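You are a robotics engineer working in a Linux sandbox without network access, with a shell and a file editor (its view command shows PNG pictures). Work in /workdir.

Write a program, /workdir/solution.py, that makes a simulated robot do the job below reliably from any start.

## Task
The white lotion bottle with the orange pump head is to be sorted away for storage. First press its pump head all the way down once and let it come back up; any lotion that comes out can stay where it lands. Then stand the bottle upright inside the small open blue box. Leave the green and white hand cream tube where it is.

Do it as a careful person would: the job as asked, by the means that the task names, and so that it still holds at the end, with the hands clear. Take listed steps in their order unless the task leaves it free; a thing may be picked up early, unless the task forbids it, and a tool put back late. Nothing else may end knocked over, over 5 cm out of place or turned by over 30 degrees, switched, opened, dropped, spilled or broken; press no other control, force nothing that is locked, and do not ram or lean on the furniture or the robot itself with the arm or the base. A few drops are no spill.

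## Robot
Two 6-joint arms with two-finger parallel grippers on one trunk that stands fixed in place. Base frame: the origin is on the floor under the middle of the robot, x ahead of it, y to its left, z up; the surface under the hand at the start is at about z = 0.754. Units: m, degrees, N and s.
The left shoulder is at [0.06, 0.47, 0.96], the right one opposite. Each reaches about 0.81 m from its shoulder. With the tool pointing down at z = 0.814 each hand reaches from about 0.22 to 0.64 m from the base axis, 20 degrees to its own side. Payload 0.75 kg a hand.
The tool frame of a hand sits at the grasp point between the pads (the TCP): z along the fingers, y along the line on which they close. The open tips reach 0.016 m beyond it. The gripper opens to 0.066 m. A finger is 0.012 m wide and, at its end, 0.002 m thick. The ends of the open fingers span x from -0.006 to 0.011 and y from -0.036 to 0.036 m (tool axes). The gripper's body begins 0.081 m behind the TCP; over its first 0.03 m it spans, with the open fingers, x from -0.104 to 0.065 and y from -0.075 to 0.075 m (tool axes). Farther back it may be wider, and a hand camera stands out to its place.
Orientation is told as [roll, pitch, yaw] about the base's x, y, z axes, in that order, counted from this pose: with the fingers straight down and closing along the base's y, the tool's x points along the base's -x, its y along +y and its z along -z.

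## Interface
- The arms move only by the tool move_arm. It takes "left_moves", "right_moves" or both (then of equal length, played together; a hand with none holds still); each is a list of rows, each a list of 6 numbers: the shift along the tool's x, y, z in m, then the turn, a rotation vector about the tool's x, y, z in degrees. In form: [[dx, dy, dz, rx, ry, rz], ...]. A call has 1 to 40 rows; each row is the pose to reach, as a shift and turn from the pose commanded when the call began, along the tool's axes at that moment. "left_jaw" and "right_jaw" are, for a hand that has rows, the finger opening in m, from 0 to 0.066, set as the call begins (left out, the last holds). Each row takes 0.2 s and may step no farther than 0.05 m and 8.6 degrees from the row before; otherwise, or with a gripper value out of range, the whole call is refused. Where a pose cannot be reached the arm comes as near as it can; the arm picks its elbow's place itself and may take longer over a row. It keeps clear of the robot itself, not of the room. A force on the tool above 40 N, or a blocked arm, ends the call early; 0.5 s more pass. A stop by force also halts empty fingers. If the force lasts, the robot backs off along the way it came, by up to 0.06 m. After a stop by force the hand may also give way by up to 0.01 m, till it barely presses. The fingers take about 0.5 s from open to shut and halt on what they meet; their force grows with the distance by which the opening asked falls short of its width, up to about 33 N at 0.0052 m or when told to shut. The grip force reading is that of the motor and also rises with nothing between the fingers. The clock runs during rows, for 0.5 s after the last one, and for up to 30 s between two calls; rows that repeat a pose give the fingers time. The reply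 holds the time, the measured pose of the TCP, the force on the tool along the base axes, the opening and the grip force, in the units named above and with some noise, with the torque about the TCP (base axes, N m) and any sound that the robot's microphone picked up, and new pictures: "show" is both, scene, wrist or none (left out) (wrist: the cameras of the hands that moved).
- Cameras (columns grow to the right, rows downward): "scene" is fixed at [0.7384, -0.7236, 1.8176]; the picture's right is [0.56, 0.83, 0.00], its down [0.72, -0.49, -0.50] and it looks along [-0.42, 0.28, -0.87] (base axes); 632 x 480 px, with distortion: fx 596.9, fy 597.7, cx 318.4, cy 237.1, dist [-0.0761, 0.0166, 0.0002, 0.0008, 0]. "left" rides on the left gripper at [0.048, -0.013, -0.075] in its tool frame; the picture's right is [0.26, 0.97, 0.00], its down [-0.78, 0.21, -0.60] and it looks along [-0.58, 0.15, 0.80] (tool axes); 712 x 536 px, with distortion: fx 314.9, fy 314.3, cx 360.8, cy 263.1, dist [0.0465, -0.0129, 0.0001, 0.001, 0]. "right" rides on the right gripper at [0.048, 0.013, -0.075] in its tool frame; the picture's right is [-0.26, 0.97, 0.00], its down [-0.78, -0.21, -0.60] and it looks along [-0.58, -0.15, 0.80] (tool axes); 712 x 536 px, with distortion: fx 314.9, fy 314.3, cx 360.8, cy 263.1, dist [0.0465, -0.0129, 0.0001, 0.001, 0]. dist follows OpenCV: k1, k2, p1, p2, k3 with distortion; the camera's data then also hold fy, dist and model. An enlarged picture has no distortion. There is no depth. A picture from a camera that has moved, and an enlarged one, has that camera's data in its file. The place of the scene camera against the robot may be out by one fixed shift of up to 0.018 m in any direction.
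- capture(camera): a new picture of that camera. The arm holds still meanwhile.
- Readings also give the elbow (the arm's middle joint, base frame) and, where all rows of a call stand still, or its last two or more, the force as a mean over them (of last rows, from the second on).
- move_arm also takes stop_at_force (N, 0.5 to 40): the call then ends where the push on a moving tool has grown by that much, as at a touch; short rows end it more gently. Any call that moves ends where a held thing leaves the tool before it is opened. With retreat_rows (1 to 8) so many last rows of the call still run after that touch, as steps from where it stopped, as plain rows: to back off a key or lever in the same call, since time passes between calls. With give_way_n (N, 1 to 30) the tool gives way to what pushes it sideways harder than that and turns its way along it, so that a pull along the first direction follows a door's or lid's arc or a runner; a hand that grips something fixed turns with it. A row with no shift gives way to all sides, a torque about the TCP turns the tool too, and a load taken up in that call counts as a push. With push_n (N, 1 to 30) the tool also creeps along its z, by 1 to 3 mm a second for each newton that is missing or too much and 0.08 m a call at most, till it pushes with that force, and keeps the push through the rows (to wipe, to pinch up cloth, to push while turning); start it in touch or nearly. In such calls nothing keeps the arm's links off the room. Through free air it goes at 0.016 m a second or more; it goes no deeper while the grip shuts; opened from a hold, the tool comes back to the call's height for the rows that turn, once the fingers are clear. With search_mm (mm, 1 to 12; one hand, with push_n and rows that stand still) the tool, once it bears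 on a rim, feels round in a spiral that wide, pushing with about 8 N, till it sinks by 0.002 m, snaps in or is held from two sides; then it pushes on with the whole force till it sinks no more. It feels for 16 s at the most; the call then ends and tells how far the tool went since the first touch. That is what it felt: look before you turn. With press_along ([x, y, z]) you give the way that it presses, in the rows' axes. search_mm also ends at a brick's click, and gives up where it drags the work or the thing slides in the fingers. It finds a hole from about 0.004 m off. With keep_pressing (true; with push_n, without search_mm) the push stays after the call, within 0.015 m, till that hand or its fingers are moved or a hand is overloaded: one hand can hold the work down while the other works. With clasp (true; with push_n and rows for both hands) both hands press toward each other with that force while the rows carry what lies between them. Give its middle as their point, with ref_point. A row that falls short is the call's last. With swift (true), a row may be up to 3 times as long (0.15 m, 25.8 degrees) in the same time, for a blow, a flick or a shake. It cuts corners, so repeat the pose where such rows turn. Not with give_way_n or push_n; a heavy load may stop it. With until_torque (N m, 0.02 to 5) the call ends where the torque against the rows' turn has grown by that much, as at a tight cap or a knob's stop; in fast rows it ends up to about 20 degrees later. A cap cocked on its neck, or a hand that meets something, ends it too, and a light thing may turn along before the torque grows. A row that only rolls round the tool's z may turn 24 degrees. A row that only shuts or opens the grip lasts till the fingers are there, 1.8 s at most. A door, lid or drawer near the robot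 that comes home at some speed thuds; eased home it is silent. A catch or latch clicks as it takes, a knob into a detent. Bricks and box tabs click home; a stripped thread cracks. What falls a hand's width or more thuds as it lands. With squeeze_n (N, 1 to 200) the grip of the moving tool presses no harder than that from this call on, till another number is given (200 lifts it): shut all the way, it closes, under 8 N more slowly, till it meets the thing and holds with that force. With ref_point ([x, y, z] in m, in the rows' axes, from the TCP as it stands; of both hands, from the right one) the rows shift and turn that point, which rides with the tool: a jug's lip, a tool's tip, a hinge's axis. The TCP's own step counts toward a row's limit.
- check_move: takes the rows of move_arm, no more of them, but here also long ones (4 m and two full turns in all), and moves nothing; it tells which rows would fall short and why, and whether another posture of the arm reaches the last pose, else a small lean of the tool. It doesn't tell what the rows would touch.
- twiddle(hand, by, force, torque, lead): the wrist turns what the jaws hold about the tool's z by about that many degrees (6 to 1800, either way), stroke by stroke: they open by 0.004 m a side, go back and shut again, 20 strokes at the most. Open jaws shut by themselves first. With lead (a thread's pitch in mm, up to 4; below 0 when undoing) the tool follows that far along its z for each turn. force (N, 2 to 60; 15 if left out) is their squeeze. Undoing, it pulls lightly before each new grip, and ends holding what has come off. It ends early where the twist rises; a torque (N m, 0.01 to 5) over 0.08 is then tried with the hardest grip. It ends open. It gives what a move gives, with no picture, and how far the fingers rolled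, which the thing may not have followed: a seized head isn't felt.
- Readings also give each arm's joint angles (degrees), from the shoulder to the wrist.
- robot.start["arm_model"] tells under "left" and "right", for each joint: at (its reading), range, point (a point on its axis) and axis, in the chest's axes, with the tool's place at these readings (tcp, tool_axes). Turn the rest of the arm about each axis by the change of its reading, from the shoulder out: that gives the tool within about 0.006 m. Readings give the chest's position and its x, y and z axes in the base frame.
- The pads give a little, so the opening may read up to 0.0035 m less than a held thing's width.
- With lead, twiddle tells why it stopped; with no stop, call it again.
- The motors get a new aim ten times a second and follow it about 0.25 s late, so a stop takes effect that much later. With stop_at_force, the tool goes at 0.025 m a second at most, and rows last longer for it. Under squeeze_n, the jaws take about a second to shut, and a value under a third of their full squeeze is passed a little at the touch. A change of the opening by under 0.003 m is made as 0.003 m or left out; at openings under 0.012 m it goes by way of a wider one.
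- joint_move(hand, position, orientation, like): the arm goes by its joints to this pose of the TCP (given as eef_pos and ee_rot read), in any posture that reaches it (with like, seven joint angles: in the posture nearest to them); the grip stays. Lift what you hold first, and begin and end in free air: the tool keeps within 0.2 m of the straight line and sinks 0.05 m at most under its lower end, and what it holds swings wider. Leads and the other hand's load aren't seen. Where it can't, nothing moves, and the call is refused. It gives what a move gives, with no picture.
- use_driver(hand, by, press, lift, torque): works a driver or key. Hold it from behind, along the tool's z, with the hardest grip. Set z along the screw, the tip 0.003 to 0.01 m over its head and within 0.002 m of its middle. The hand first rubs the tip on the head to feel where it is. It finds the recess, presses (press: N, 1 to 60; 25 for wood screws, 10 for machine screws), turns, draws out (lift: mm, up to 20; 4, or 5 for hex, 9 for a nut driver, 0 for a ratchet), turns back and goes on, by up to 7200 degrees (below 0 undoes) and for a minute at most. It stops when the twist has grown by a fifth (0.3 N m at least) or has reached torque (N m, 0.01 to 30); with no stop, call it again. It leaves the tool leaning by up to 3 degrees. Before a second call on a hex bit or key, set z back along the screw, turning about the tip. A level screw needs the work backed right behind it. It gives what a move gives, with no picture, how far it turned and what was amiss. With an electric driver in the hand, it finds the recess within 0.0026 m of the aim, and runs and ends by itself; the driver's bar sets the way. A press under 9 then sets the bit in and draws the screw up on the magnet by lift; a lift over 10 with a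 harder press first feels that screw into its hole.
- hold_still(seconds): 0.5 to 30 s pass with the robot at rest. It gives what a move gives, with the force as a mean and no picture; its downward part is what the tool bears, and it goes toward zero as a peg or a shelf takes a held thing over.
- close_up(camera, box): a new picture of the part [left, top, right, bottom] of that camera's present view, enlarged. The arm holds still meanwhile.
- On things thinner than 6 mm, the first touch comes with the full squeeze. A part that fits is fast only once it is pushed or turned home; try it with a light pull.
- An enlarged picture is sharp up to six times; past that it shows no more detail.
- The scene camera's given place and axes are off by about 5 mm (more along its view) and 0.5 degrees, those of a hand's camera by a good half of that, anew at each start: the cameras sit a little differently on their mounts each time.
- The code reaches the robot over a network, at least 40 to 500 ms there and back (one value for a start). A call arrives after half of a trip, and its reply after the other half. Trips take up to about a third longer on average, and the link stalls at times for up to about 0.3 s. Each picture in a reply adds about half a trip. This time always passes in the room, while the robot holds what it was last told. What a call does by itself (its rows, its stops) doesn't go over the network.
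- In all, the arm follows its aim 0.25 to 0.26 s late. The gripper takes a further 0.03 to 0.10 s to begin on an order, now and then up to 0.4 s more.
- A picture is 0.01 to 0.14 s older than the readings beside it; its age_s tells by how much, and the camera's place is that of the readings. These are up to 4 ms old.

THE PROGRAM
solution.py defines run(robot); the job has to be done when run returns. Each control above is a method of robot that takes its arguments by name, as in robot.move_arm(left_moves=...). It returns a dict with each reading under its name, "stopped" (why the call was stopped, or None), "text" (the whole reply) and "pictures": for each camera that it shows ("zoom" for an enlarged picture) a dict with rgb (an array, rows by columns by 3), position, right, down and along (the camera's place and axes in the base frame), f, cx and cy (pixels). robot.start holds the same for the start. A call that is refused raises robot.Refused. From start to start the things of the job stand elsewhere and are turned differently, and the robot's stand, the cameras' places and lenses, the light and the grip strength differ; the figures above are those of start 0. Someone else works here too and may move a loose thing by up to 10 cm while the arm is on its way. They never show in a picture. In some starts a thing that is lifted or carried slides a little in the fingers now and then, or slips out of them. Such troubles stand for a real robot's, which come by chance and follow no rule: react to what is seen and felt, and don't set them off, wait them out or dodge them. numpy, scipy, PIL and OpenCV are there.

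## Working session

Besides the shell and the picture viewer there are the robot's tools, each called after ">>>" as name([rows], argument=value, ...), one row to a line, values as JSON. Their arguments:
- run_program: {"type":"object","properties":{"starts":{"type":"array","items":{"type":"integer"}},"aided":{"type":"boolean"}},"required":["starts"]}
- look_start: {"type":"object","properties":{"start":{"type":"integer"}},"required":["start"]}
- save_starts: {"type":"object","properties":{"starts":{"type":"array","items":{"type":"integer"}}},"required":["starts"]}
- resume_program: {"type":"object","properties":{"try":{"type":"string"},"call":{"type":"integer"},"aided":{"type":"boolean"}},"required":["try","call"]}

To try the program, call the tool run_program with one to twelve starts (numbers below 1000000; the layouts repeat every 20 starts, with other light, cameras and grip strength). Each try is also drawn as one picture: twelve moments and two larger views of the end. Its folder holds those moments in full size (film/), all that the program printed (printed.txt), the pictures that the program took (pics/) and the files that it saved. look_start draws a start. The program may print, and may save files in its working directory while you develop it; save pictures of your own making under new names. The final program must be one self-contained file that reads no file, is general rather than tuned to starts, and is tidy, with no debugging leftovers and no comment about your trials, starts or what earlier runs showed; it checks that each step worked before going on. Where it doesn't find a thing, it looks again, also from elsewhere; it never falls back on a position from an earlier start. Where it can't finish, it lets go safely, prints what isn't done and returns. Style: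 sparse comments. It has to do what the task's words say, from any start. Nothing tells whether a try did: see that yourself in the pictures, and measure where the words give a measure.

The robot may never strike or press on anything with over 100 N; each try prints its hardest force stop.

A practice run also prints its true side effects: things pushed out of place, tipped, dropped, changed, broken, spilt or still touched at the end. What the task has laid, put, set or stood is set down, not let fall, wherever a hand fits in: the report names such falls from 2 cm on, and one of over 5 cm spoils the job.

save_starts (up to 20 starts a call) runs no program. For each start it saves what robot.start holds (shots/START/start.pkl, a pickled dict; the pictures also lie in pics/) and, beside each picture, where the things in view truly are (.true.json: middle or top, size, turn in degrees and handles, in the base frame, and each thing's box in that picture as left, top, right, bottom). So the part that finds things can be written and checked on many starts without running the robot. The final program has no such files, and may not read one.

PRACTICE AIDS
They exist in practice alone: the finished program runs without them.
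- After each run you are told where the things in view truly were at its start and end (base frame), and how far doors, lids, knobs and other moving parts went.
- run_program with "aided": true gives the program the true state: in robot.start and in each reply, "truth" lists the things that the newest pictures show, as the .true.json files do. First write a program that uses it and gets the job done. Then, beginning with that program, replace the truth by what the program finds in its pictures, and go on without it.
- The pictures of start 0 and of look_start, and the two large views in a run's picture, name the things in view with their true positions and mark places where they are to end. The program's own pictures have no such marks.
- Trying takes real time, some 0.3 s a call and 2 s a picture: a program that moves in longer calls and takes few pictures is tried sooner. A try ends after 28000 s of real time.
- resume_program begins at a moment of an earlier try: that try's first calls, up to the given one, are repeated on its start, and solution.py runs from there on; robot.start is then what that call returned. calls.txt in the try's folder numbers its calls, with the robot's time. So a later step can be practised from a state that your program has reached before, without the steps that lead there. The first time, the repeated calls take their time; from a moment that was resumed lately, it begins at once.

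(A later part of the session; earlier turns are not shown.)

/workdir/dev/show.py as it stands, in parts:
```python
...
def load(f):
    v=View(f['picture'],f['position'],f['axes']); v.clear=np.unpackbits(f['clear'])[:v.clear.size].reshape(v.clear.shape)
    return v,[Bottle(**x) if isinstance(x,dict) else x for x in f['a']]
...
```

```bash
cd /workdir && cat dev/wrap.py dev/build.sh dev/tr.sh dev/x1.py dev/t5.py; ls runs dev
```

```text
# ---- development wrapper ----
import pickle as _pk, time as _time
np.set_printoptions(precision=1, suppress=True, linewidth=220)
_run = run
_D = {'log': [], 'pic': 0, 'truth': {}, 'fits': [], 'job': None}
def _say(*a): _D['log'].append(' '.join(str(x) for x in a))
def _true():
    T = _D['truth']
    if ' pump' not in T or 'ottle' not in T: return None
    top = np.array(T[' pump']['handles'][0]); mid = np.array(T['ottle']['centre'])
    ax = -np.array(T[' pump']['axis']); ax = unit(ax + unit(top - mid))
    return Bottle((mid + ax * 0.0765 + top + ax * (T[' pump']['now'] - 0.04)) / 2, turn_between(UP, ax) @ turn(UP * np.radians(T['ottle']['yaw'] + 180)), T[' pump']['now'])
class _Proxy:
    def __init__(s, r): s.r = r; s.start = r.start; s.Refused = r.Refused; s.keep(r.start)
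    def keep(s, r):
        if r.get('truth') is not None: _D['truth'].pop(' pump', 0); _D['truth'].pop('ottle', 0)
        for t in r.get('truth') or []:
            if 'lotion' not in t['name'] and 'box' not in t['name'] and 'cream' not in t['name']: continue
            _D['truth'][t['name'][-5:]] = t
            if t['name'] == 'gift box': _D['truth']['d box'] = {'top': list(np.array(t['centre']) - [0, 0, 0.022])}
    def __getattr__(s, n):
        def f(**k):
            r = getattr(s.r, n)(**k); s.keep(r); _D['pic'] += 1; _D['reply'] = r
            if r.get('pictures'): _D['picture'] = list(r['pictures'].values())[0]
            if n == 'move_arm':
                h = 'left' if 'left_moves' in k else 'right'; b = _true()
                extra = [l for l in r['text'].split('\n') if not l.startswith(('t:', 'left', 'right', 'chest', 'stop'))]
                if b is not None and 'd box' in _D['truth'] and _D['job'] and _D['job'].holder: extra.append('foot-box %s' % ((b.at(0) - _D['truth']['d box']['top']) * 1000))
                _say('  #%d' % _D['pic'], r['t'], h[0], len(k[h + '_moves']), np.array(r[h + '_eef_pos']) * 1000, np.array(r[h + '_ee_rot']), 'F', np.array(r[h + '_ft_force']), 'w', r[h + '_grip_width'], r[h + '_finger_force'], (r['stopped'] or '')[:70], extra or '',
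                     '' if b is None else '| %s lean %.1f sunk %.1f' % (b.collar * 1000, b.lean, b.sunk * 1000))
                if b is not None: _D.setdefault('hist', []).append((b.sunk, b.lean, _D['job'] is not None and _D['job'].pressed, (b.at(0) - _D['truth']['d box']['top']) * 1000 if 'd box' in _D['truth'] else np.full(3, 999)))
                _D['maxF'] = max(_D.get('maxF', 0), np.linalg.norm(r[h + '_ft_force']))
            return r
        return f
_fp, _fb = fit_pump, fit_box
def _keep(kind, view, a, k):
    _D['fits'].append(dict(kind=kind, call=_D['pic'], picture=_D.get('picture'), position=view.position, axes=view.axes, clear=np.packbits(view.clear), a=[vars(x) if isinstance(x, Bottle) else x for x in a], k=k, truth=dict(_D['truth']), held=_D['job'].holder is not None))
def fit_pump(view, *a, **k):
    r = _fp(view, *a, **k); b = _true(); _keep('pump', view, a, k)
    _say('  #%d pump' % _D['pic'], None if r is None else 'q%.2f %s lean %.1f sunk %.1f' % (r.quality, r.collar * 1000, r.lean, r.sunk * 1000), '' if r is None or b is None else 'err %s' % ((r.collar - b.collar) * 1000))
    return r
def fit_box(view, *a, **k):
    r = _fb(view, *a, **k); b = _true(); _keep('box', view, a, k); e = ''
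    if b is not None and 'd box' in _D['truth']:
        x = np.array(_D['truth']['d box']['top']); e = 'err %s relerr %s' % ((r.centre - x)[:2] * 1000, (r.centre - a[2].at(0) - x + b.at(0))[:2] * 1000)
    _say('  #%d box q%.2f' % (_D['pic'], r.quality), r.centre * 1000, 'from', view.position * 100, e)
    return r
def _trace(cls, name):
    g = getattr(cls, name)
    def f(s, *a, **k):
        _D['job'] = s
        _say(name, *[x.name if isinstance(x, Camera) else ('%s tilt %d heads %s cost %.1f' % (x.hand.name, x.tilt, x.headings[[0, -1]], x.cost) if isinstance(x, Carry) else '') for x in a])
        try: r = g(s, *a, **k)
        except Exception as e: _say('!!', name, repr(e)); raise
        b = _true()
        if b is not None and s.bottle is not None and name in ('inspect', 'check_grip', 'locate_box'):
            _say('  =', name, 'collar err', (s.bottle.collar - b.collar) * 1000, 'foot err', (s.bottle.at(0) - b.at(0)) * 1000,
                 'FUSED %s' % ((s.box.centre - s.bottle.at(0) - _D['truth']['d box']['top'] + b.at(0))[:2] * 1000) if name == 'locate_box' else '')
        if name == 'check_grip': _say('  grip', s.grip.collar * 1000, s.grip.axes[:, 2] * 57.3)
        return r
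    setattr(cls, name, f)
for _n in 'find_bottle find_box inspect locate_box stand_by press_pump push_home ease_off take check_grip carry bring enter_box lower release store_bottle put_back right_bottle'.split():
    if hasattr(Job, _n): _trace(Job, _n)
def run(robot):
    t = _time.process_time()
    try: _run(_Proxy(robot))
    finally:
        H = _D.get('hist', []); e = ''
        if H:
            rim = [h[3][:2] for h in H if h[3][2] < 52 and flat(h[3]) < 40]
            e = 'presses %d presslean %.1f lean %.1f later sunk %.1f rim %s' % (sum(a[0] < 0.005 <= b[0] for a, b in zip(H, H[1:])), max([h[1] for h in H if h[0] > 0.0005 or not h[2]], default=0), max(h[1] for h in H),
                 1000 * max([b[0] for a, b in zip(H, H[1:]) if a[2] and b[0] > a[0] + 1e-4], default=0), rim[0] if rim else None)
        print('maxF %.0f cpu %.0f' % (_D.get('maxF', 0), _time.process_time() - t), e)
        if _D['job']: _say('mount', [h.shift * 1000 for h in _D['job'].hands], 'twist', [np.degrees(rotvec(h.twist)) for h in _D['job'].hands])
        open('trace.txt', 'w').write('\n'.join(_D['log']) + '\n'); _pk.dump(_D['fits'], open('fits.pkl', 'wb'))
cd /workdir
cat dev/p1_vision.py dev/p2_arm.py dev/p3_job.py > dev/final.py
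if [ "$1" = final ]; then cp dev/final.py solution.py; else cat dev/final.py dev/wrap.py $1 > solution.py; fi
python3 -c "import ast;ast.parse(open('solution.py').read())"; wc -l dev/final.py
# usage: tr.sh run from to
awk -v a=$2 -v b=$3 '{ if (match($0,/^  #[0-9]+/)) n=substr($0,4,RLENGTH-3)+0; if (n>=a && n<=b) print }' /workdir/runs/$1/trace.txt | grep -v "^check_grip\|^inspect\|  grip \|pump q0.[6-9]\|= inspect\|= check_grip" | sed "s/stopped in row \([0-9]*\) ([a-z]* hand): the/STOP\1/; s/on the tool passed its l[a-z]*//; s/\['foot-box/fb/; s/'\]//; s/ sunk -*0.0$//; s/  */ /g" | cut -c1-170

def _run(robot):
    job = Job(robot); job.find_bottle(); job.find_box(); job.note_tube(job.scene.look())
    plan, final = plan_leg(job.hands, job.bottle, job.box, job.tubes)
    job.stand_by(job.other(plan.hand), plan.path[-1])
    job.take(plan); h = plan.hand
    def go(tag, d, pace, axes=None):
        st = ''
        try: h.move(h.position + d, axes, pace=pace, rest=0)
        except Setback as s: st = 'STOP'
        print(tag, 'span %.0f r %.0f z %.0f' % (np.linalg.norm(h.position - 0.2 * h.read_axes[:, 2] - h.shoulder) * 1000, flat(h.position - h.shoulder) * 1000, h.position[2] * 1000), 'Fr %.0f' % (h.force @ u), h.force, np.array(_D['reply'][h.name + '_joint angles'])[[1, 3, 4, 5]], h.width, st)
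        if not job.on_collar(): raise GiveUp('slip')
        return st
    u = unit((h.position - h.shoulder) * [1, 1, 0])
    try:
        go('lift', 0.05 * UP, 0.012)
        for pace in (0.002, 0.006, 0.016):
            for sgn in (-1, -1, -1, 1, 1, 1):
                if go('%d %.3f' % (sgn, pace), sgn * 0.022 * u, pace): go('lift', 0.02 * UP, 0.012)
    except GiveUp as e: print(e)
    job.put_back()
import sys,pickle,time,json
exec(open('dev/p1_vision.py').read()+open('dev/p2_arm.py').read())
class Rb: pass
for i in range(20):
    r=Rb(); r.start=pickle.load(open(f'shots/{i}/start.pkl','rb')); T={}
    for c in ['scene','right','left']:
        for x in json.load(open(f'shots/{i}/pics/000_{c}.true.json'))['things']: T[x['name'][-5:]]=x
    hands=[Hand(r,'left'),Hand(r,'right')]
    b=Bottle(np.array(T[' pump']['handles'][0])-[0,0,.04],turn(UP*np.radians(T['ottle']['yaw']+180))); box=Box(np.array(T['d box']['top'])-[0,0,.004],0,1)
    tubes=[np.array(T[' tube']['centre'])] if ' tube' in T else []
    h,ax=plan_press(hands,b); o='%d press %s %.0f'%(i,h.name,np.degrees(np.arccos(-ax[2,2]))); t=time.time()
    for k in range(3):
        p,fin=plan_leg(hands,b,box,tubes); sp=[np.linalg.norm(p.path[j]+(COLLAR_MID+CARRY_HEIGHT)*UP-.204*tool_axes(p.headings[j],p.tilt)[:,2]-p.hand.shoulder) for j in(0,-1)]
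        o+=' | %s tilt %d skew %.0f cost %.1f room %.1f span %.3f %.3f'%(p.hand.name,p.tilt,p.headings[0]-p.hand.heading(b.collar),p.cost,1000*nozzle_room(b,tool_axes(p.headings[0],p.tilt)),*sp)
        if fin: break
        b=Bottle(p.path[-1]+COLLAR_MID*UP,turn(np.radians(p.headings[-1]-p.headings[0])*UP)@b.axes)
    print(o,'%.1fs'%(time.time()-t))
dev:
bodyfit.py
build.sh
colors.py
e1.py
e2.py
e3.py
explib.py
final.py
fingerfit.py
mont.py
p1_vision.py
p2_arm.py
p3_job.py
shapefit.py
show.py
t1.py
t2.py
t3.py
t4.py
t5.py
t6.py
t7.py
tr.sh
wrap.py
x1.py

runs:
002_start1
003_start0
004_start11
004_start4
004_start5
005_start1
005_start16
006_start1
007_start1
008_start0
008_start1
008_start16
008_start21
008_start41
008_start5
009_start0
009_start16
010_start0
010_start1
010_start16
010_start5
011_start0
011_start41
011_start5
012_start10
012_start2
012_start3
012_start4
012_start6
012_start7
012_start8
012_start9
013_start11
013_start12
013_start13
013_start14
013_start15
013_start17
013_start18
013_start19
014_start11
014_start6
```

```bash
cd /workdir && python3 dev/t5.py; for r in 012_start6 013_start11 013_start14 013_start18; do echo == $r; grep -n "STOP\|stopped in" runs/$r/trace.txt | cut -c1-200 | head -5; done
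```

```text
0 press right 30 | right tilt 25 skew 0 cost 0.0 room 14.5 span 0.411 0.332 0.0s
1 press left 30 | left tilt 45 skew -30 cost 1.0 room 16.7 span 0.431 0.559 0.0s
2 press left 30 | left tilt 35 skew 0 cost 0.1 room 19.1 span 0.436 0.553 | right tilt 45 skew -40 cost 1.9 room 8.0 span 0.568 0.479 0.3s
3 press left 30 | right tilt 55 skew 30 cost 1.2 room 21.5 span 0.543 0.557 0.0s
4 press left 30 | left tilt 50 skew -50 cost 2.0 room 6.2 span 0.451 0.543 0.0s
5 press left 30 | right tilt 45 skew 30 cost 3.6 room 4.0 span 0.571 0.467 0.3s
6 press left 30 | right tilt 45 skew -20 cost 1.1 room 8.1 span 0.567 0.483 0.0s
7 press right 30 | right tilt 25 skew 30 cost 0.6 room 6.9 span 0.441 0.421 0.0s
8 press right 30 | right tilt 25 skew 0 cost 0.0 room 13.5 span 0.494 0.435 0.0s
9 press left 30 | left tilt 45 skew 40 cost 1.0 room 7.8 span 0.414 0.546 0.0s
10 press right 30 | right tilt 45 skew -50 cost 1.5 room 8.3 span 0.548 0.519 0.0s
11 press left 35 | right tilt 50 skew 0 cost 5.0 room 17.1 span 0.589 0.488 0.1s
12 press left 30 | left tilt 55 skew -50 cost 2.4 room 8.4 span 0.377 0.562 0.0s
13 press left 30 | left tilt 50 skew 30 cost 1.1 room 7.5 span 0.475 0.555 0.0s
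14 press left 30 | left tilt 45 skew -30 cost 0.8 room 7.8 span 0.482 0.557 | right tilt 55 skew 20 cost 7.4 room 6.8 span 0.593 0.496 0.2s
15 press right 30 | right tilt 5 skew 0 cost 0.6 room 6.6 span 0.451 0.313 0.0s
16 press right 35 | right tilt 40 skew -40 cost 1.0 room 7.4 span 0.553 0.525 0.0s
17 press left 30 | left tilt 30 skew 0 cost 0.0 room 7.9 span 0.364 0.445 0.0s
18 press left 30 | right tilt 60 skew -10 cost 6.3 room 8.1 span 0.590 0.538 0.3s
19 press left 30 | left tilt 40 skew -30 cost 0.6 room 9.0 span 0.292 0.456 0.0s
== 012_start6
115:  #77 86.9 r 3 [383.7 119.  932.6] [ -1.  -44.3  40.8] F [-4.5 -9.8 -2.9] w 0.0324 33.4 stopped in row 3 (right hand): the force on the tool passed its limit  ['foot-box [-102.1  172.3    6.8]'] |
116:!! bring Setback('the right hand was stopped: stopped in row 3 (right hand): the force on the tool passed its limit at 40 N (the readings are from after the stop); the commanded pose is now the me
117:!! carry Setback('the right hand was stopped: stopped in row 3 (right hand): the force on the tool passed its limit at 40 N (the readings are from after the stop); the commanded pose is now the me
118:!! store_bottle Setback('the right hand was stopped: stopped in row 3 (right hand): the force on the tool passed its limit at 40 N (the readings are from after the stop); the commanded pose is now
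193:  #116 129.3 r 3 [384.1 112.1 923.8] [ -1.6 -44.1  40.8] F [ -7.7 -18.5  -4.2] w 0.0324 33.1 stopped in row 3 (right hand): the force on the tool passed its limit  ['foot-box [-101.   163.4   -3.2
== 013_start11
147:  #91 81.1 r 6 [540.1  18.6 917.5] [  8.2 -44.3  39.3] F [-20.5 -19.7  -6.1] w 0.0324 33.6 stopped in row 4 (right hand): the force on the tool passed its limit  ['foot-box [-51.8 170.3  -3.2]'] |
148:!! bring Setback('the right hand was stopped: stopped in row 4 (right hand): the force on the tool passed its limit at 40 N (the readings are from after the stop); the commanded pose is now the me
149:!! carry Setback('the right hand was stopped: stopped in row 4 (right hand): the force on the tool passed its limit at 40 N (the readings are from after the stop); the commanded pose is now the me
150:!! store_bottle Setback('the right hand was stopped: stopped in row 4 (right hand): the force on the tool passed its limit at 40 N (the readings are from after the stop); the commanded pose is now
226:  #129 114.5 r 3 [548.6 -28.2 916.4] [  7.2 -41.3  36.5] F [-3.4 -1.8 -2.1] w 0.0324 33.4 stopped in row 3 (right hand): the force on the tool passed its limit  ['foot-box [-43.6 123.3  -3.2]'] | 
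== 013_start14
261:  #146 166.1 r 4 [580.8  40.9 971. ] [ -6.5 -52.6  60.7] F [ 4.6  4.5 -0.5] w 0.0323 22.1 stopped in row 4 (right hand): the force on the tool passed its limit  ['foot-box [ -7.  162.6  49.3]'] | 
262:!! bring Setback('the right hand was stopped: stopped in row 4 (right hand): the force on the tool passed its limit at 40 N (the readings are from after the stop); the commanded pose is now the me
263:!! enter_box Setback('the right hand was stopped: stopped in row 4 (right hand): the force on the tool passed its limit at 40 N (the readings are from after the stop); the commanded pose is now th
264:!! carry Setback('the right hand was stopped: stopped in row 4 (right hand): the force on the tool passed its limit at 40 N (the readings are from after the stop); the commanded pose is now the me
265:!! store_bottle Setback('the right hand was stopped: stopped in row 4 (right hand): the force on the tool passed its limit at 40 N (the readings are from after the stop); the commanded pose is now
== 013_start18
233:  #133 151.3 r 3 [512.6  62.4 928.4] [ -1.2 -59.7  72.2] F [-1.6 -1.8  0. ] w 0.032 33.0 stopped in row 3 (right hand): the force on the tool passed its limit  ['foot-box [-94.1 109.7   4.3]'] | [
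234:!! bring Setback('the right hand was stopped: stopped in row 3 (right hand): the force on the tool passed its limit at 40 N (the readings are from after the stop); the commanded pose is now the me
235:!! carry Setback('the right hand was stopped: stopped in row 3 (right hand): the force on the tool passed its limit at 40 N (the readings are from after the stop); the commanded pose is now the me
236:!! store_bottle Setback('the right hand was stopped: stopped in row 3 (right hand): the force on the tool passed its limit at 40 N (the readings are from after the stop); the commanded pose is now
318:  #175 199.0 r 3 [512.4  64.6 925.2] [ -0.7 -57.7  72.1] F [-0.5  0.4 -1.1] w 0.0322 32.6 stopped in row 3 (right hand): the force on the tool passed its limit  ['foot-box [-97.9 105.3   1.3]'] | 
```

```bash
cd /workdir && sh dev/tr.sh 013_start14 60 125; python3 - <<'E'
import pickle
s=pickle.load(open('/workdir/shots/0/start.pkl','rb'))
import pprint; pprint.pprint(s['arm_model']['right'],width=200)
E
```

```text
 #61 74.2 l 4 [564. 216.4 925.4] [ -4.7 -45.7 -44.3] F [-16.8 4.5 1.1] w 0.0323 21.9 fb [-24.1 323. -4.2] | [567.6 211. 919.7] lean 0.2
carry left tilt 45 heads [-47. -39.4] cost 0.8 
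 #63 76.6 l 6 [562.3 218.4 927.4] [ -6.1 -42.9 -43.1] F [ -1.7 1. -14. ] w 0.0323 21.2 fb [-30.7 326.1 -2.2] | [565.6 213.4 921.7] lean 1.9
bring 
 #65 78.5 l 3 [562.6 216.8 943.5] [ -4.2 -44.1 -44.7] F [ 1.7 0.4 -13.1] w 0.0323 21.9 fb [-25. 324.9 13.8] | [566. 211.3 937.7] lean 0.5
locate_box 
 #67 pump None 
 #68 box q0.71 [ 592.5 -111. 757.3] from [-15.7 68. 168.6] err [1.5 1. ] relerr [3.3 1.4]
 = locate_box collar err [-0.7 1.7 2.4] foot err [-1.8 -0.5 2.4] FUSED [3.3 1.4]
bring 
 #69 82.1 l 6 [564.6 174. 970.5] [ -1.7 -46.5 -44.9] F [-16.3 8.9 -3.5] w 0.0323 22.3 fb [-14.7 281. 41.4] | [568.7 169. 965.2] lean 2.7
 #71 84.1 l 4 [564.9 172.3 947.1] [ -3.9 -44.2 -43. ] F [-18.7 7.6 -5. ] w 0.0323 21.8 fb [-22. 280.9 17.3] | [569. 167.3 941.2] lean 0.5
locate_box 
 #73 pump None 
 #74 box q0.72 [ 592.5 -111. 757.3] from [-15.7 68. 168.6] err [1.5 1. ] relerr [2.6 1.4]
 = locate_box collar err [-1. 1.3 2.4] foot err [-1.1 -0.4 2.4] FUSED [2.6 1.4]
bring 
 #75 87.5 l 5 [568.5 132.7 945.2] [ -3.9 -44. -41.7] F [-18.7 10.6 -3.4] w 0.0323 22.5 fb [-19. 240.9 15.3] | [572. 127.3 939.2] lean 0.5
locate_box 
 #77 pump None 
 #78 box q0.70 [ 592.5 -110.4 757.3] from [-15.7 68. 168.6] err [1.5 1.6] relerr [2.4 1.4]
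 = locate_box collar err [-0.3 1.5 2.7] foot err [-0.8 0.2 2.7] FUSED [2.4 1.4]
bring 
 #79 91.1 l 6 [573.7 89.3 945.8] [ -3.4 -44.3 -39.9] F [-19.9 13.8 -6.4] w 0.0323 22.3 fb [-11.1 197.9 16.3] | [578.3 84.3 940.2] lean 0.8
locate_box 
 #81 pump None 
 #82 box q0.73 [ 592.5 -110.4 757.3] from [-15.7 68. 168.6] err [1.5 1.6] relerr [3.6 1.2]
 = locate_box collar err [-1.4 1.5 2. ] foot err [-2.1 0.3 2. ] FUSED [3.6 1.2]
bring 
 #83 94.7 l 6 [577.3 45.9 945.4] [ -3.9 -44. -36.8] F [-21.4 19.1 -7.1] w 0.0323 21.6 fb [ -9. 154.9 15.8] | [582. 41.3 939.7] lean 0.5
lower 
 #85 96.6 l 3 [579.6 44.7 935.9] [ -3.9 -44.5 -36.6] F [ 3.9 -2.1 3.2] w 0.0323 22.2 fb [ -6.1 152. 6.8] | [583.3 40. 930.7] lean 0.5
 #86 97.9 l 3 [578.6 45.6 927.2] [ -4. -44.8 -36.5] F [ 7.2 -6.3 4.7] w 0.0323 22.2 fb [ -7.3 153.9 -2.2] | [582.9 40.3 921.7] lean 0.6
 #87 99.3 l 3 [578.3 45.2 927.1] [ -3.8 -44.8 -36.7] F [ 6.3 -4.8 6. ] w 0.0323 22.3 fb [ -7.1 153.9 -2.2] | [582.3 40.3 921.7] lean 0.8
 #88 100.7 l 3 [578.5 45.5 927.1] [ -4. -44.9 -36.7] F [-6.9 6. 3.8] w 0.0323 22.2 fb [ -7.3 153.9 -2.2] | [582.9 40.3 921.7] lean 0.6
 #89 102.0 l 3 [578.5 45.5 927. ] [ -4. -44.8 -36.7] F [ 4.2 -3. 7.3] w 0.0323 21.8 fb [ -7.1 153.9 -2.2] | [582.3 40.3 921.7] lean 0.8
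 #90 103.4 l 3 [578.5 45.5 927. ] [ -4. -44.8 -36.7] F [ 5. -3. 9.2] w 0.0323 22.3 fb [ -7.1 153.9 -2.2] | [582.3 40.3 921.7] lean 0.8
release
 #92 105.5 l 4 [575.9 47.3 916.6] [ -4. -43.4 -36.7] F [-1.9 2. 2.2] w 0.066 0.0 fb [ -7.6 153.6 -2.4] | [575.1 34.7 921.2] lean 3.8
 #93 107.4 l 6 [566.4 54. 913.7] [ -4.2 -41.9 -36.5] F [ 20.1 -17.1 -3.2] w 0.066 0.0 | [575.1 34.7 921.2] lean 3.8
 #94 109.0 l 4 [567. 54.4 935.5] [ -3.8 -44.2 -36.9] F [ 21.9 -15.6 -2.1] w 0.066 0.0 | [575.1 34.7 921.2] lean 3.8
 #95 112.0 l 11 [ 518.8 93.6 1005.4] [ -3.5 -45.1 -37.1] F [ 17. -11.5 -1.1] w 0.066 0.0 | [575.1 34.7 921.2] lean 3.8
 #96 113.1 l 2 [ 515.9 95.5 1005.2] [ -3.4 -44.2 -37.2] F [-0.4 0.9 -9.3] w 0.066 0.0 | [575.1 34.7 921.2] lean 3.8
stand_by left 
 #98 115.0 l 3 [ 513.2 97.9 1019. ] [ -3.5 -45.2 -37.2] F [ 16. -12.9 -0.4] w 0.066 0.2 | [575.1 34.7 921.2] lean 3.8
 #99 118.3 l 13 [ 286.5 278.5 1125.6] [ 0.3 -37.1 -40.7] F [ 9.2 -7.5 6.7] w 0.066 0.0 | [575.1 34.7 921.2] lean 3.8
locate_box 
 #101 box q0.75 [ 593.9 -110.4 757.3] from [ 20.2 -31.2 115.3] err [2.9 1.6] relerr [12.8 7.2]
 #102 pump q0.12 [572.7 49.5 917.1] lean 0.8 sunk -0.0 err [-2.4 14.7 -4.2]
 #103 box q0.34 [ 592.5 -109.8 757.3] from [-15.7 68. 168.6] err [1.5 2.2] relerr [11.4 7.8]
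 = locate_box collar err [-1.4 1.2 2.3] foot err [-9.8 -5.6 1.9] FUSED [12.1 7.1]
find_bottle
 #105 pump q0.34 [572.9 36.8 925.4] lean 2.2 sunk 0.0 err [-2.1 2. 4.2]
stand_by left 
 #106 123.5 l 4 [ 234.7 294.8 1112.1] [ 0.4 -24. -46. ] F [ 2. -0.6 -8.9] w 0.066 0.0 | [575.1 34.7 921.2] lean 3.8
store_bottle
locate_box 
 #110 box q0.23 [596.9 -82.9 757.3] from [-14.8 70. 168. ] err [ 5.9 29.1] relerr [ 7.3 13.3]
 = locate_box collar err [ 6.9 22.7 -2.9] foot err [-1.4 15.9 -3.2] FUSED [ 7.3 13.3]
stand_by left 
 #112 127.9 l 4 [ 267.8 256.3 1128.6] [ 2.5 -37.5 -47.3] F [0.1 2.6 5.4] w 0.066 0.1 | [575.1 34.7 921.2] lean 3.8
take right tilt 55 heads [55.3 35.8] cost 8.0
 #113 132.0 r 17 [ 517.5 -33.2 1007.4] [ -7.6 -52.3 63.4] F [-15.1 -11.3 -0.8] w 0.066 0.1 | [575.1 34.7 921.2] lean 3.8
 #115 134.0 r 3 [507.8 -58.4 985.9] [ -8.7 -56.1 64.5] F [16.3 11.5 -1.9] w 0.066 0.0 | [575.1 34.7 921.2] lean 3.8
 #116 135.4 r 3 [ 505.3 -62.3 1001.4] [-10.7 -57. 65.9] F [15.2 11.4 -4.2] w 0.066 0.2 | [575.1 34.7 921.2] lean 3.8
 #118 138.6 r 9 [535.6 -16.6 967. ] [-11.9 -57.9 66.3] F [-13.1 -10.7 3.1] w 0.066 0.0 | [575.1 34.7 921.2] lean 3.8
 #119 139.9 r 3 [537. -12.8 952.3] [-11.2 -57.2 66. ] F [-14.4 -9.9 3.5] w 0.066 0.1 | [575.1 34.7 921.2] lean 3.8
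 #120 141.1 r 2 [536.2 -11.6 949.6] [-11.4 -57.1 66.6] F [-11.5 -8.4 3.8] w 0.066 0.1 | [575.1 34.7 921.2] lean 3.8
 #122 143.7 r 6 [558. 16.1 926.8] [-10.8 -56.5 65.8] F [-17.1 -13.1 2.1] w 0.066 0.1 | [575.1 34.7 921.2] lean 3.8
 #124 145.8 r 4 [570.9 30.1 919. ] [-11. -56.5 66.2] F [-19.4 -15.2 2.9] w 0.066 0.0 | [575.1 34.7 921.2] lean 3.8
{'at': [15.08, -13.61, 0.0, 89.58, -0.13, 104.53, 14.91],
 'axis': [[0.0, 0.0, 1.0], [-0.2602, 0.9656, 0.0], [0.0, 0.0, 0.0], [-0.2602, 0.9656, 0.0], [0.9368, 0.2524, 0.2424], [-0.2596, 0.9657, -0.0023], [-0.0079, -0.0045, -1.0]],
 'point': [[0.06, -0.47, -0.0481], [0.06, -0.47, 0.0], [0.06, -0.47, 0.0], [0.0477, -0.4733, 0.3056], [0.2351, -0.4228, 0.3541], [0.3287, -0.3976, 0.3783], [0.3279, -0.3981, 0.2736]],
 'range': [[-175.0, 175.0], [-104.0, 70.0], [0.0, 0.0], [2.0, 178.0], [-175.0, 175.0], [-105.0, 126.0], [-175.0, 175.0]],
 'slides': [False, False, False, False, False, False, False],
 'tcp': [0.3272, -0.3985, 0.1786],
 'tool_axes': [[-1.0, -0.0016, 0.0071], [-0.0016, 1.0, -0.0045], [-0.0071, -0.0045, -1.0]]}
```

```bash
cd /workdir && cat > dev/t8.py <<'E'
import re,glob,sys,numpy as np
from scipy.spatial.transform import Rotation as R
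D=np.diag([-1.,1,-1])
def arr(s): return np.array([float(x) for x in s.split()])
for d in sorted(sum([glob.glob('runs/%s_start*'%a) for a in sys.argv[1:]],[]),key=lambda d:int(d.split('start')[1])):
    out={}
    st=[]
    for l in open(d+'/trace.txt'):
        m=re.match(r'  #(\d+) [\d.]+ ([lr]) \d+ \[(.*?)\] \[(.*?)\] F \[(.*?)\] w ([\d.]+)',l)
        if not m: continue
        p=arr(m[3])/1000; A=R.from_euler('xyz',arr(m[4]),degrees=True).as_matrix()@D; F=arr(m[5]); w=float(m[6])
        sh=np.array([.06,.47 if m[2]=='l' else -.47,.96]); v=p-.2*A[:,2]-sh; s=np.linalg.norm(v); u=v/s
        tau=abs(F@u)*np.sqrt(max(.606**2-s*s,1e-4))
        if 'stopped in' in l: st.append('%s%.3f'%(m[2],s))
        if w>0.01 and s>.42: out.setdefault((m[2],w<.05),[]).append((tau,s,np.linalg.norm(F)))
    print(d[5:],' '.join('%s%s tau %.1f span %.3f F %.0f |'%(k[0],'L' if k[1] else ' ',*np.max(v,0)) for k,v in sorted(out.items())),st[:6])
E
python3 dev/t8.py 010 012 013; python3 - <<'E'
import json,numpy as np
for i in range(20):
    T={}
    for c in ['scene','right','left']:
        for x in json.load(open(f'/workdir/shots/{i}/pics/000_{c}.true.json'))['things']: T[x['name']]=x
    b=[v for k,v in T.items() if k.endswith('ottle')][0]; bx=[v for k,v in T.items() if k.endswith('d box')][0]; t=[v for k,v in T.items() if k.endswith('tube')]
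    B=np.array(b['centre'][:2]); X=np.array(bx['top'][:2])
    d=lambda p:[round(float(np.linalg.norm(p-[.06,s*.47])),3) for s in(1,-1)]
    print(i,B.round(3),X.round(3),np.round(t[0]['centre'][:2],3) if t else None,'bottle',d(B),'box',d(X),'dist %.2f'%np.linalg.norm(B-X), [k for k in T if 'lotion' not in k and 'box' not in k and 'tube' not in k])
E
```

```text
010_start0  []
010_start1 l  tau 7.5 span 0.537 F 26 | lL tau 7.3 span 0.565 F 33 | []
012_start2 l  tau 7.2 span 0.530 F 25 | lL tau 8.6 span 0.539 F 24 | r  tau 7.2 span 0.548 F 23 | rL tau 7.7 span 0.563 F 31 | []
012_start3 l  tau 7.8 span 0.535 F 27 | lL tau 7.6 span 0.553 F 29 | r  tau 7.2 span 0.528 F 24 | rL tau 7.8 span 0.533 F 28 | []
012_start4 l  tau 8.1 span 0.524 F 26 | lL tau 8.1 span 0.547 F 31 | []
010_start5 l  tau 3.7 span 0.490 F 10 | r  tau 7.8 span 0.548 F 27 | rL tau 8.2 span 0.555 F 35 | ['r0.535']
012_start6 l  tau 5.1 span 0.443 F 13 | r  tau 7.9 span 0.554 F 31 | rL tau 8.4 span 0.557 F 33 | ['r0.557', 'r0.551']
012_start7 r  tau 2.7 span 0.422 F 8 | rL tau 7.3 span 0.438 F 17 | []
012_start8 r  tau 6.6 span 0.487 F 19 | rL tau 7.2 span 0.484 F 22 | []
012_start9 l  tau 7.2 span 0.533 F 24 | lL tau 7.7 span 0.549 F 27 | []
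012_start10 r  tau 7.5 span 0.539 F 27 | rL tau 8.3 span 0.530 F 30 | ['r0.534']
013_start11 l  tau 5.6 span 0.555 F 22 | r  tau 8.1 span 0.573 F 31 | rL tau 9.5 span 0.580 F 39 | ['r0.554', 'r0.537']
013_start12 l  tau 7.8 span 0.558 F 30 | lL tau 8.0 span 0.570 F 35 | []
013_start13 l  tau 7.5 span 0.528 F 24 | lL tau 7.6 span 0.552 F 31 | []
013_start14 l  tau 7.6 span 0.539 F 27 | lL tau 7.9 span 0.545 F 30 | r  tau 7.6 span 0.585 F 33 | rL tau 8.3 span 0.591 F 40 | ['r0.587', 'r0.586', 'r0.556', 'r0.552', 'r0.552', 'r0.548']
013_start15 r  tau 5.7 span 0.456 F 15 | rL tau 3.3 span 0.428 F 13 | []
010_start16 r  tau 7.8 span 0.538 F 26 | rL tau 8.0 span 0.542 F 29 | []
013_start17 lL tau 7.5 span 0.446 F 18 | []
013_start18 l  tau 7.7 span 0.467 F 22 | lL tau 8.3 span 0.477 F 22 | r  tau 7.3 span 0.554 F 25 | rL tau 8.0 span 0.562 F 39 | ['r0.546', 'r0.551', 'r0.560', 'r0.559', 'r0.553', 'r0.554']
013_start19 l  tau 6.9 span 0.458 F 19 | lL tau 7.9 span 0.471 F 21 | []
0 [ 0.495 -0.426] [ 0.347 -0.655] [ 0.453 -0.199] bottle [0.996, 0.437] box [1.161, 0.341] dist 0.27 []
1 [0.359 0.048] [0.549 0.   ] [0.305 0.154] bottle [0.517, 0.598] box [0.678, 0.678] dist 0.20 []
2 [0.449 0.137] [ 0.548 -0.131] [0.311 0.255] bottle [0.512, 0.721] box [0.774, 0.594] dist 0.29 []
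3 [0.415 0.089] [0.577 0.01 ] None bottle [0.521, 0.662] box [0.692, 0.705] dist 0.18 ['clear tape', 'white plastic pouch']
4 [0.478 0.183] [ 0.486 -0.056] [0.321 0.26 ] bottle [0.507, 0.775] box [0.677, 0.594] dist 0.24 []
5 [0.434 0.081] [ 0.576 -0.207] [0.283 0.06 ] bottle [0.54, 0.666] box [0.851, 0.579] dist 0.32 []
6 [0.395 0.115] [ 0.495 -0.061] [0.27  0.118] bottle [0.488, 0.674] box [0.686, 0.597] dist 0.20 []
7 [ 0.47  -0.672] [ 0.259 -0.87 ] None bottle [1.213, 0.457] box [1.355, 0.447] dist 0.29 []
8 [ 0.589 -0.462] [ 0.439 -0.735] None bottle [1.072, 0.529] box [1.263, 0.462] dist 0.31 []
9 [0.456 0.204] [ 0.463 -0.057] [0.311 0.217] bottle [0.477, 0.782] box [0.663, 0.577] dist 0.26 []
10 [ 0.441 -0.005] [ 0.566 -0.087] [0.275 0.088] bottle [0.609, 0.601] box [0.753, 0.635] dist 0.15 []
11 [0.534 0.079] [ 0.587 -0.143] [0.402 0.128] bottle [0.614, 0.725] box [0.808, 0.62] dist 0.23 []
12 [0.426 0.232] [ 0.468 -0.115] [0.283 0.289] bottle [0.437, 0.792] box [0.713, 0.541] dist 0.35 []
13 [0.501 0.101] [ 0.483 -0.072] [0.296 0.156] bottle [0.575, 0.721] box [0.688, 0.581] dist 0.17 []
14 [0.566 0.211] [ 0.591 -0.112] None bottle [0.568, 0.848] box [0.788, 0.64] dist 0.32 ['white plastic pouch', 'clear tape']
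15 [ 0.37  -0.213] [ 0.284 -0.492] None bottle [0.75, 0.403] box [0.988, 0.225] dist 0.29 ['white plastic pouch']
16 [ 0.475 -0.013] [ 0.621 -0.194] [0.314 0.111] bottle [0.637, 0.617] box [0.869, 0.625] dist 0.23 []
17 [0.416 0.272] [0.399 0.102] [0.232 0.336] bottle [0.407, 0.823] box [0.5, 0.665] dist 0.17 ['clear tape']
18 [0.43  0.181] [ 0.609 -0.038] [0.428 0.312] bottle [0.469, 0.749] box [0.748, 0.699] dist 0.28 []
19 [0.329 0.275] [0.603 0.391] [0.115 0.373] bottle [0.332, 0.792] box [0.549, 1.018] dist 0.30 ['binder clip', 'binder clip jaw', 'glue stick', 'bandage roll']
```

```bash
cd /workdir && cat dev/mont.py && python3 dev/mont.py 3 632 shots/{3,14,15,17,18,19}/pics/000_scene.png; python3 - <<'E'
import json,numpy as np
for i in (3,14,15,17,19):
    T={}
    for c in ['scene','right','left']:
        for x in json.load(open(f'/workdir/shots/{i}/pics/000_{c}.true.json'))['things']: T[x['name']]=x
    print(i,[(k,np.round(v.get('centre',v.get('top')),2).tolist(),v.get('size')) for k,v in T.items() if 'pump' not in k])
E
```

```text
import sys,cv2,numpy as np
def mont(files,out,cols=3,w=632,h=476):
    ims=[]
    for f in files:
        im=cv2.imread(f) if isinstance(f,str) else f
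        im=cv2.resize(im,(w,h),interpolation=cv2.INTER_AREA)
        if isinstance(f,str): cv2.putText(im,'/'.join(f.split('/')[-3::2]),(4,16),0,0.5,(0,255,255),1)
        ims.append(im)
    while len(ims)%cols: ims.append(ims[0]*0)
    cv2.imwrite(out,np.vstack([np.hstack(ims[i:i+cols]) for i in range(0,len(ims),cols)]))
if __name__=='__main__':
    c=int(sys.argv[1]); w=int(sys.argv[2]); mont(sys.argv[3:],'v/a.png',c,w,w*3//4)
3 [('card box', [0.58, 0.01, 0.76], [0.104, 0.104]), ('clear tape', [0.27, 0.72, 0.76], None), ('white plastic pouch', [0.22, 0.77, 0.76], None)]
14 [('card box', [0.59, -0.11, 0.76], [0.104, 0.104]), ('white plastic pouch', [0.26, 0.6, 0.76], None), ('clear tape', [0.3, 0.55, 0.76], None)]
15 [('card box', [0.28, -0.49, 0.76], [0.104, 0.104]), ('gift box', [0.28, -0.49, 0.78], [0.111, 0.111, 0.052]), ('white plastic pouch', [0.6, 0.27, 0.76], None)]
17 [('card box', [0.4, 0.1, 0.75], [0.104, 0.104]), ('hand cream tube', [0.23, 0.34, 0.82], [0.062, 0.04, 0.14]), ('clear tape', [0.25, 0.59, 0.76], None)]
19 [('card box', [0.6, 0.39, 0.76], [0.104, 0.104]), ('binder clip', [0.56, 0.58, 1.15], [0.032, 0.049, 0.017]), ('binder clip jaw', [0.57, 0.58, 1.16], None), ('glue stick', [0.65, 0.57, 1.19], [0.025, 0.024, 0.097]), ('bandage roll', [0.55, 0.71, 1.16], None), ('hand cream tube', [0.12, 0.37, 0.83], [0.062, 0.04, 0.14]), ('muscle gel tube', [0.64, 0.65, 1.2], [0.04, 0.026, 0.112])]
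```

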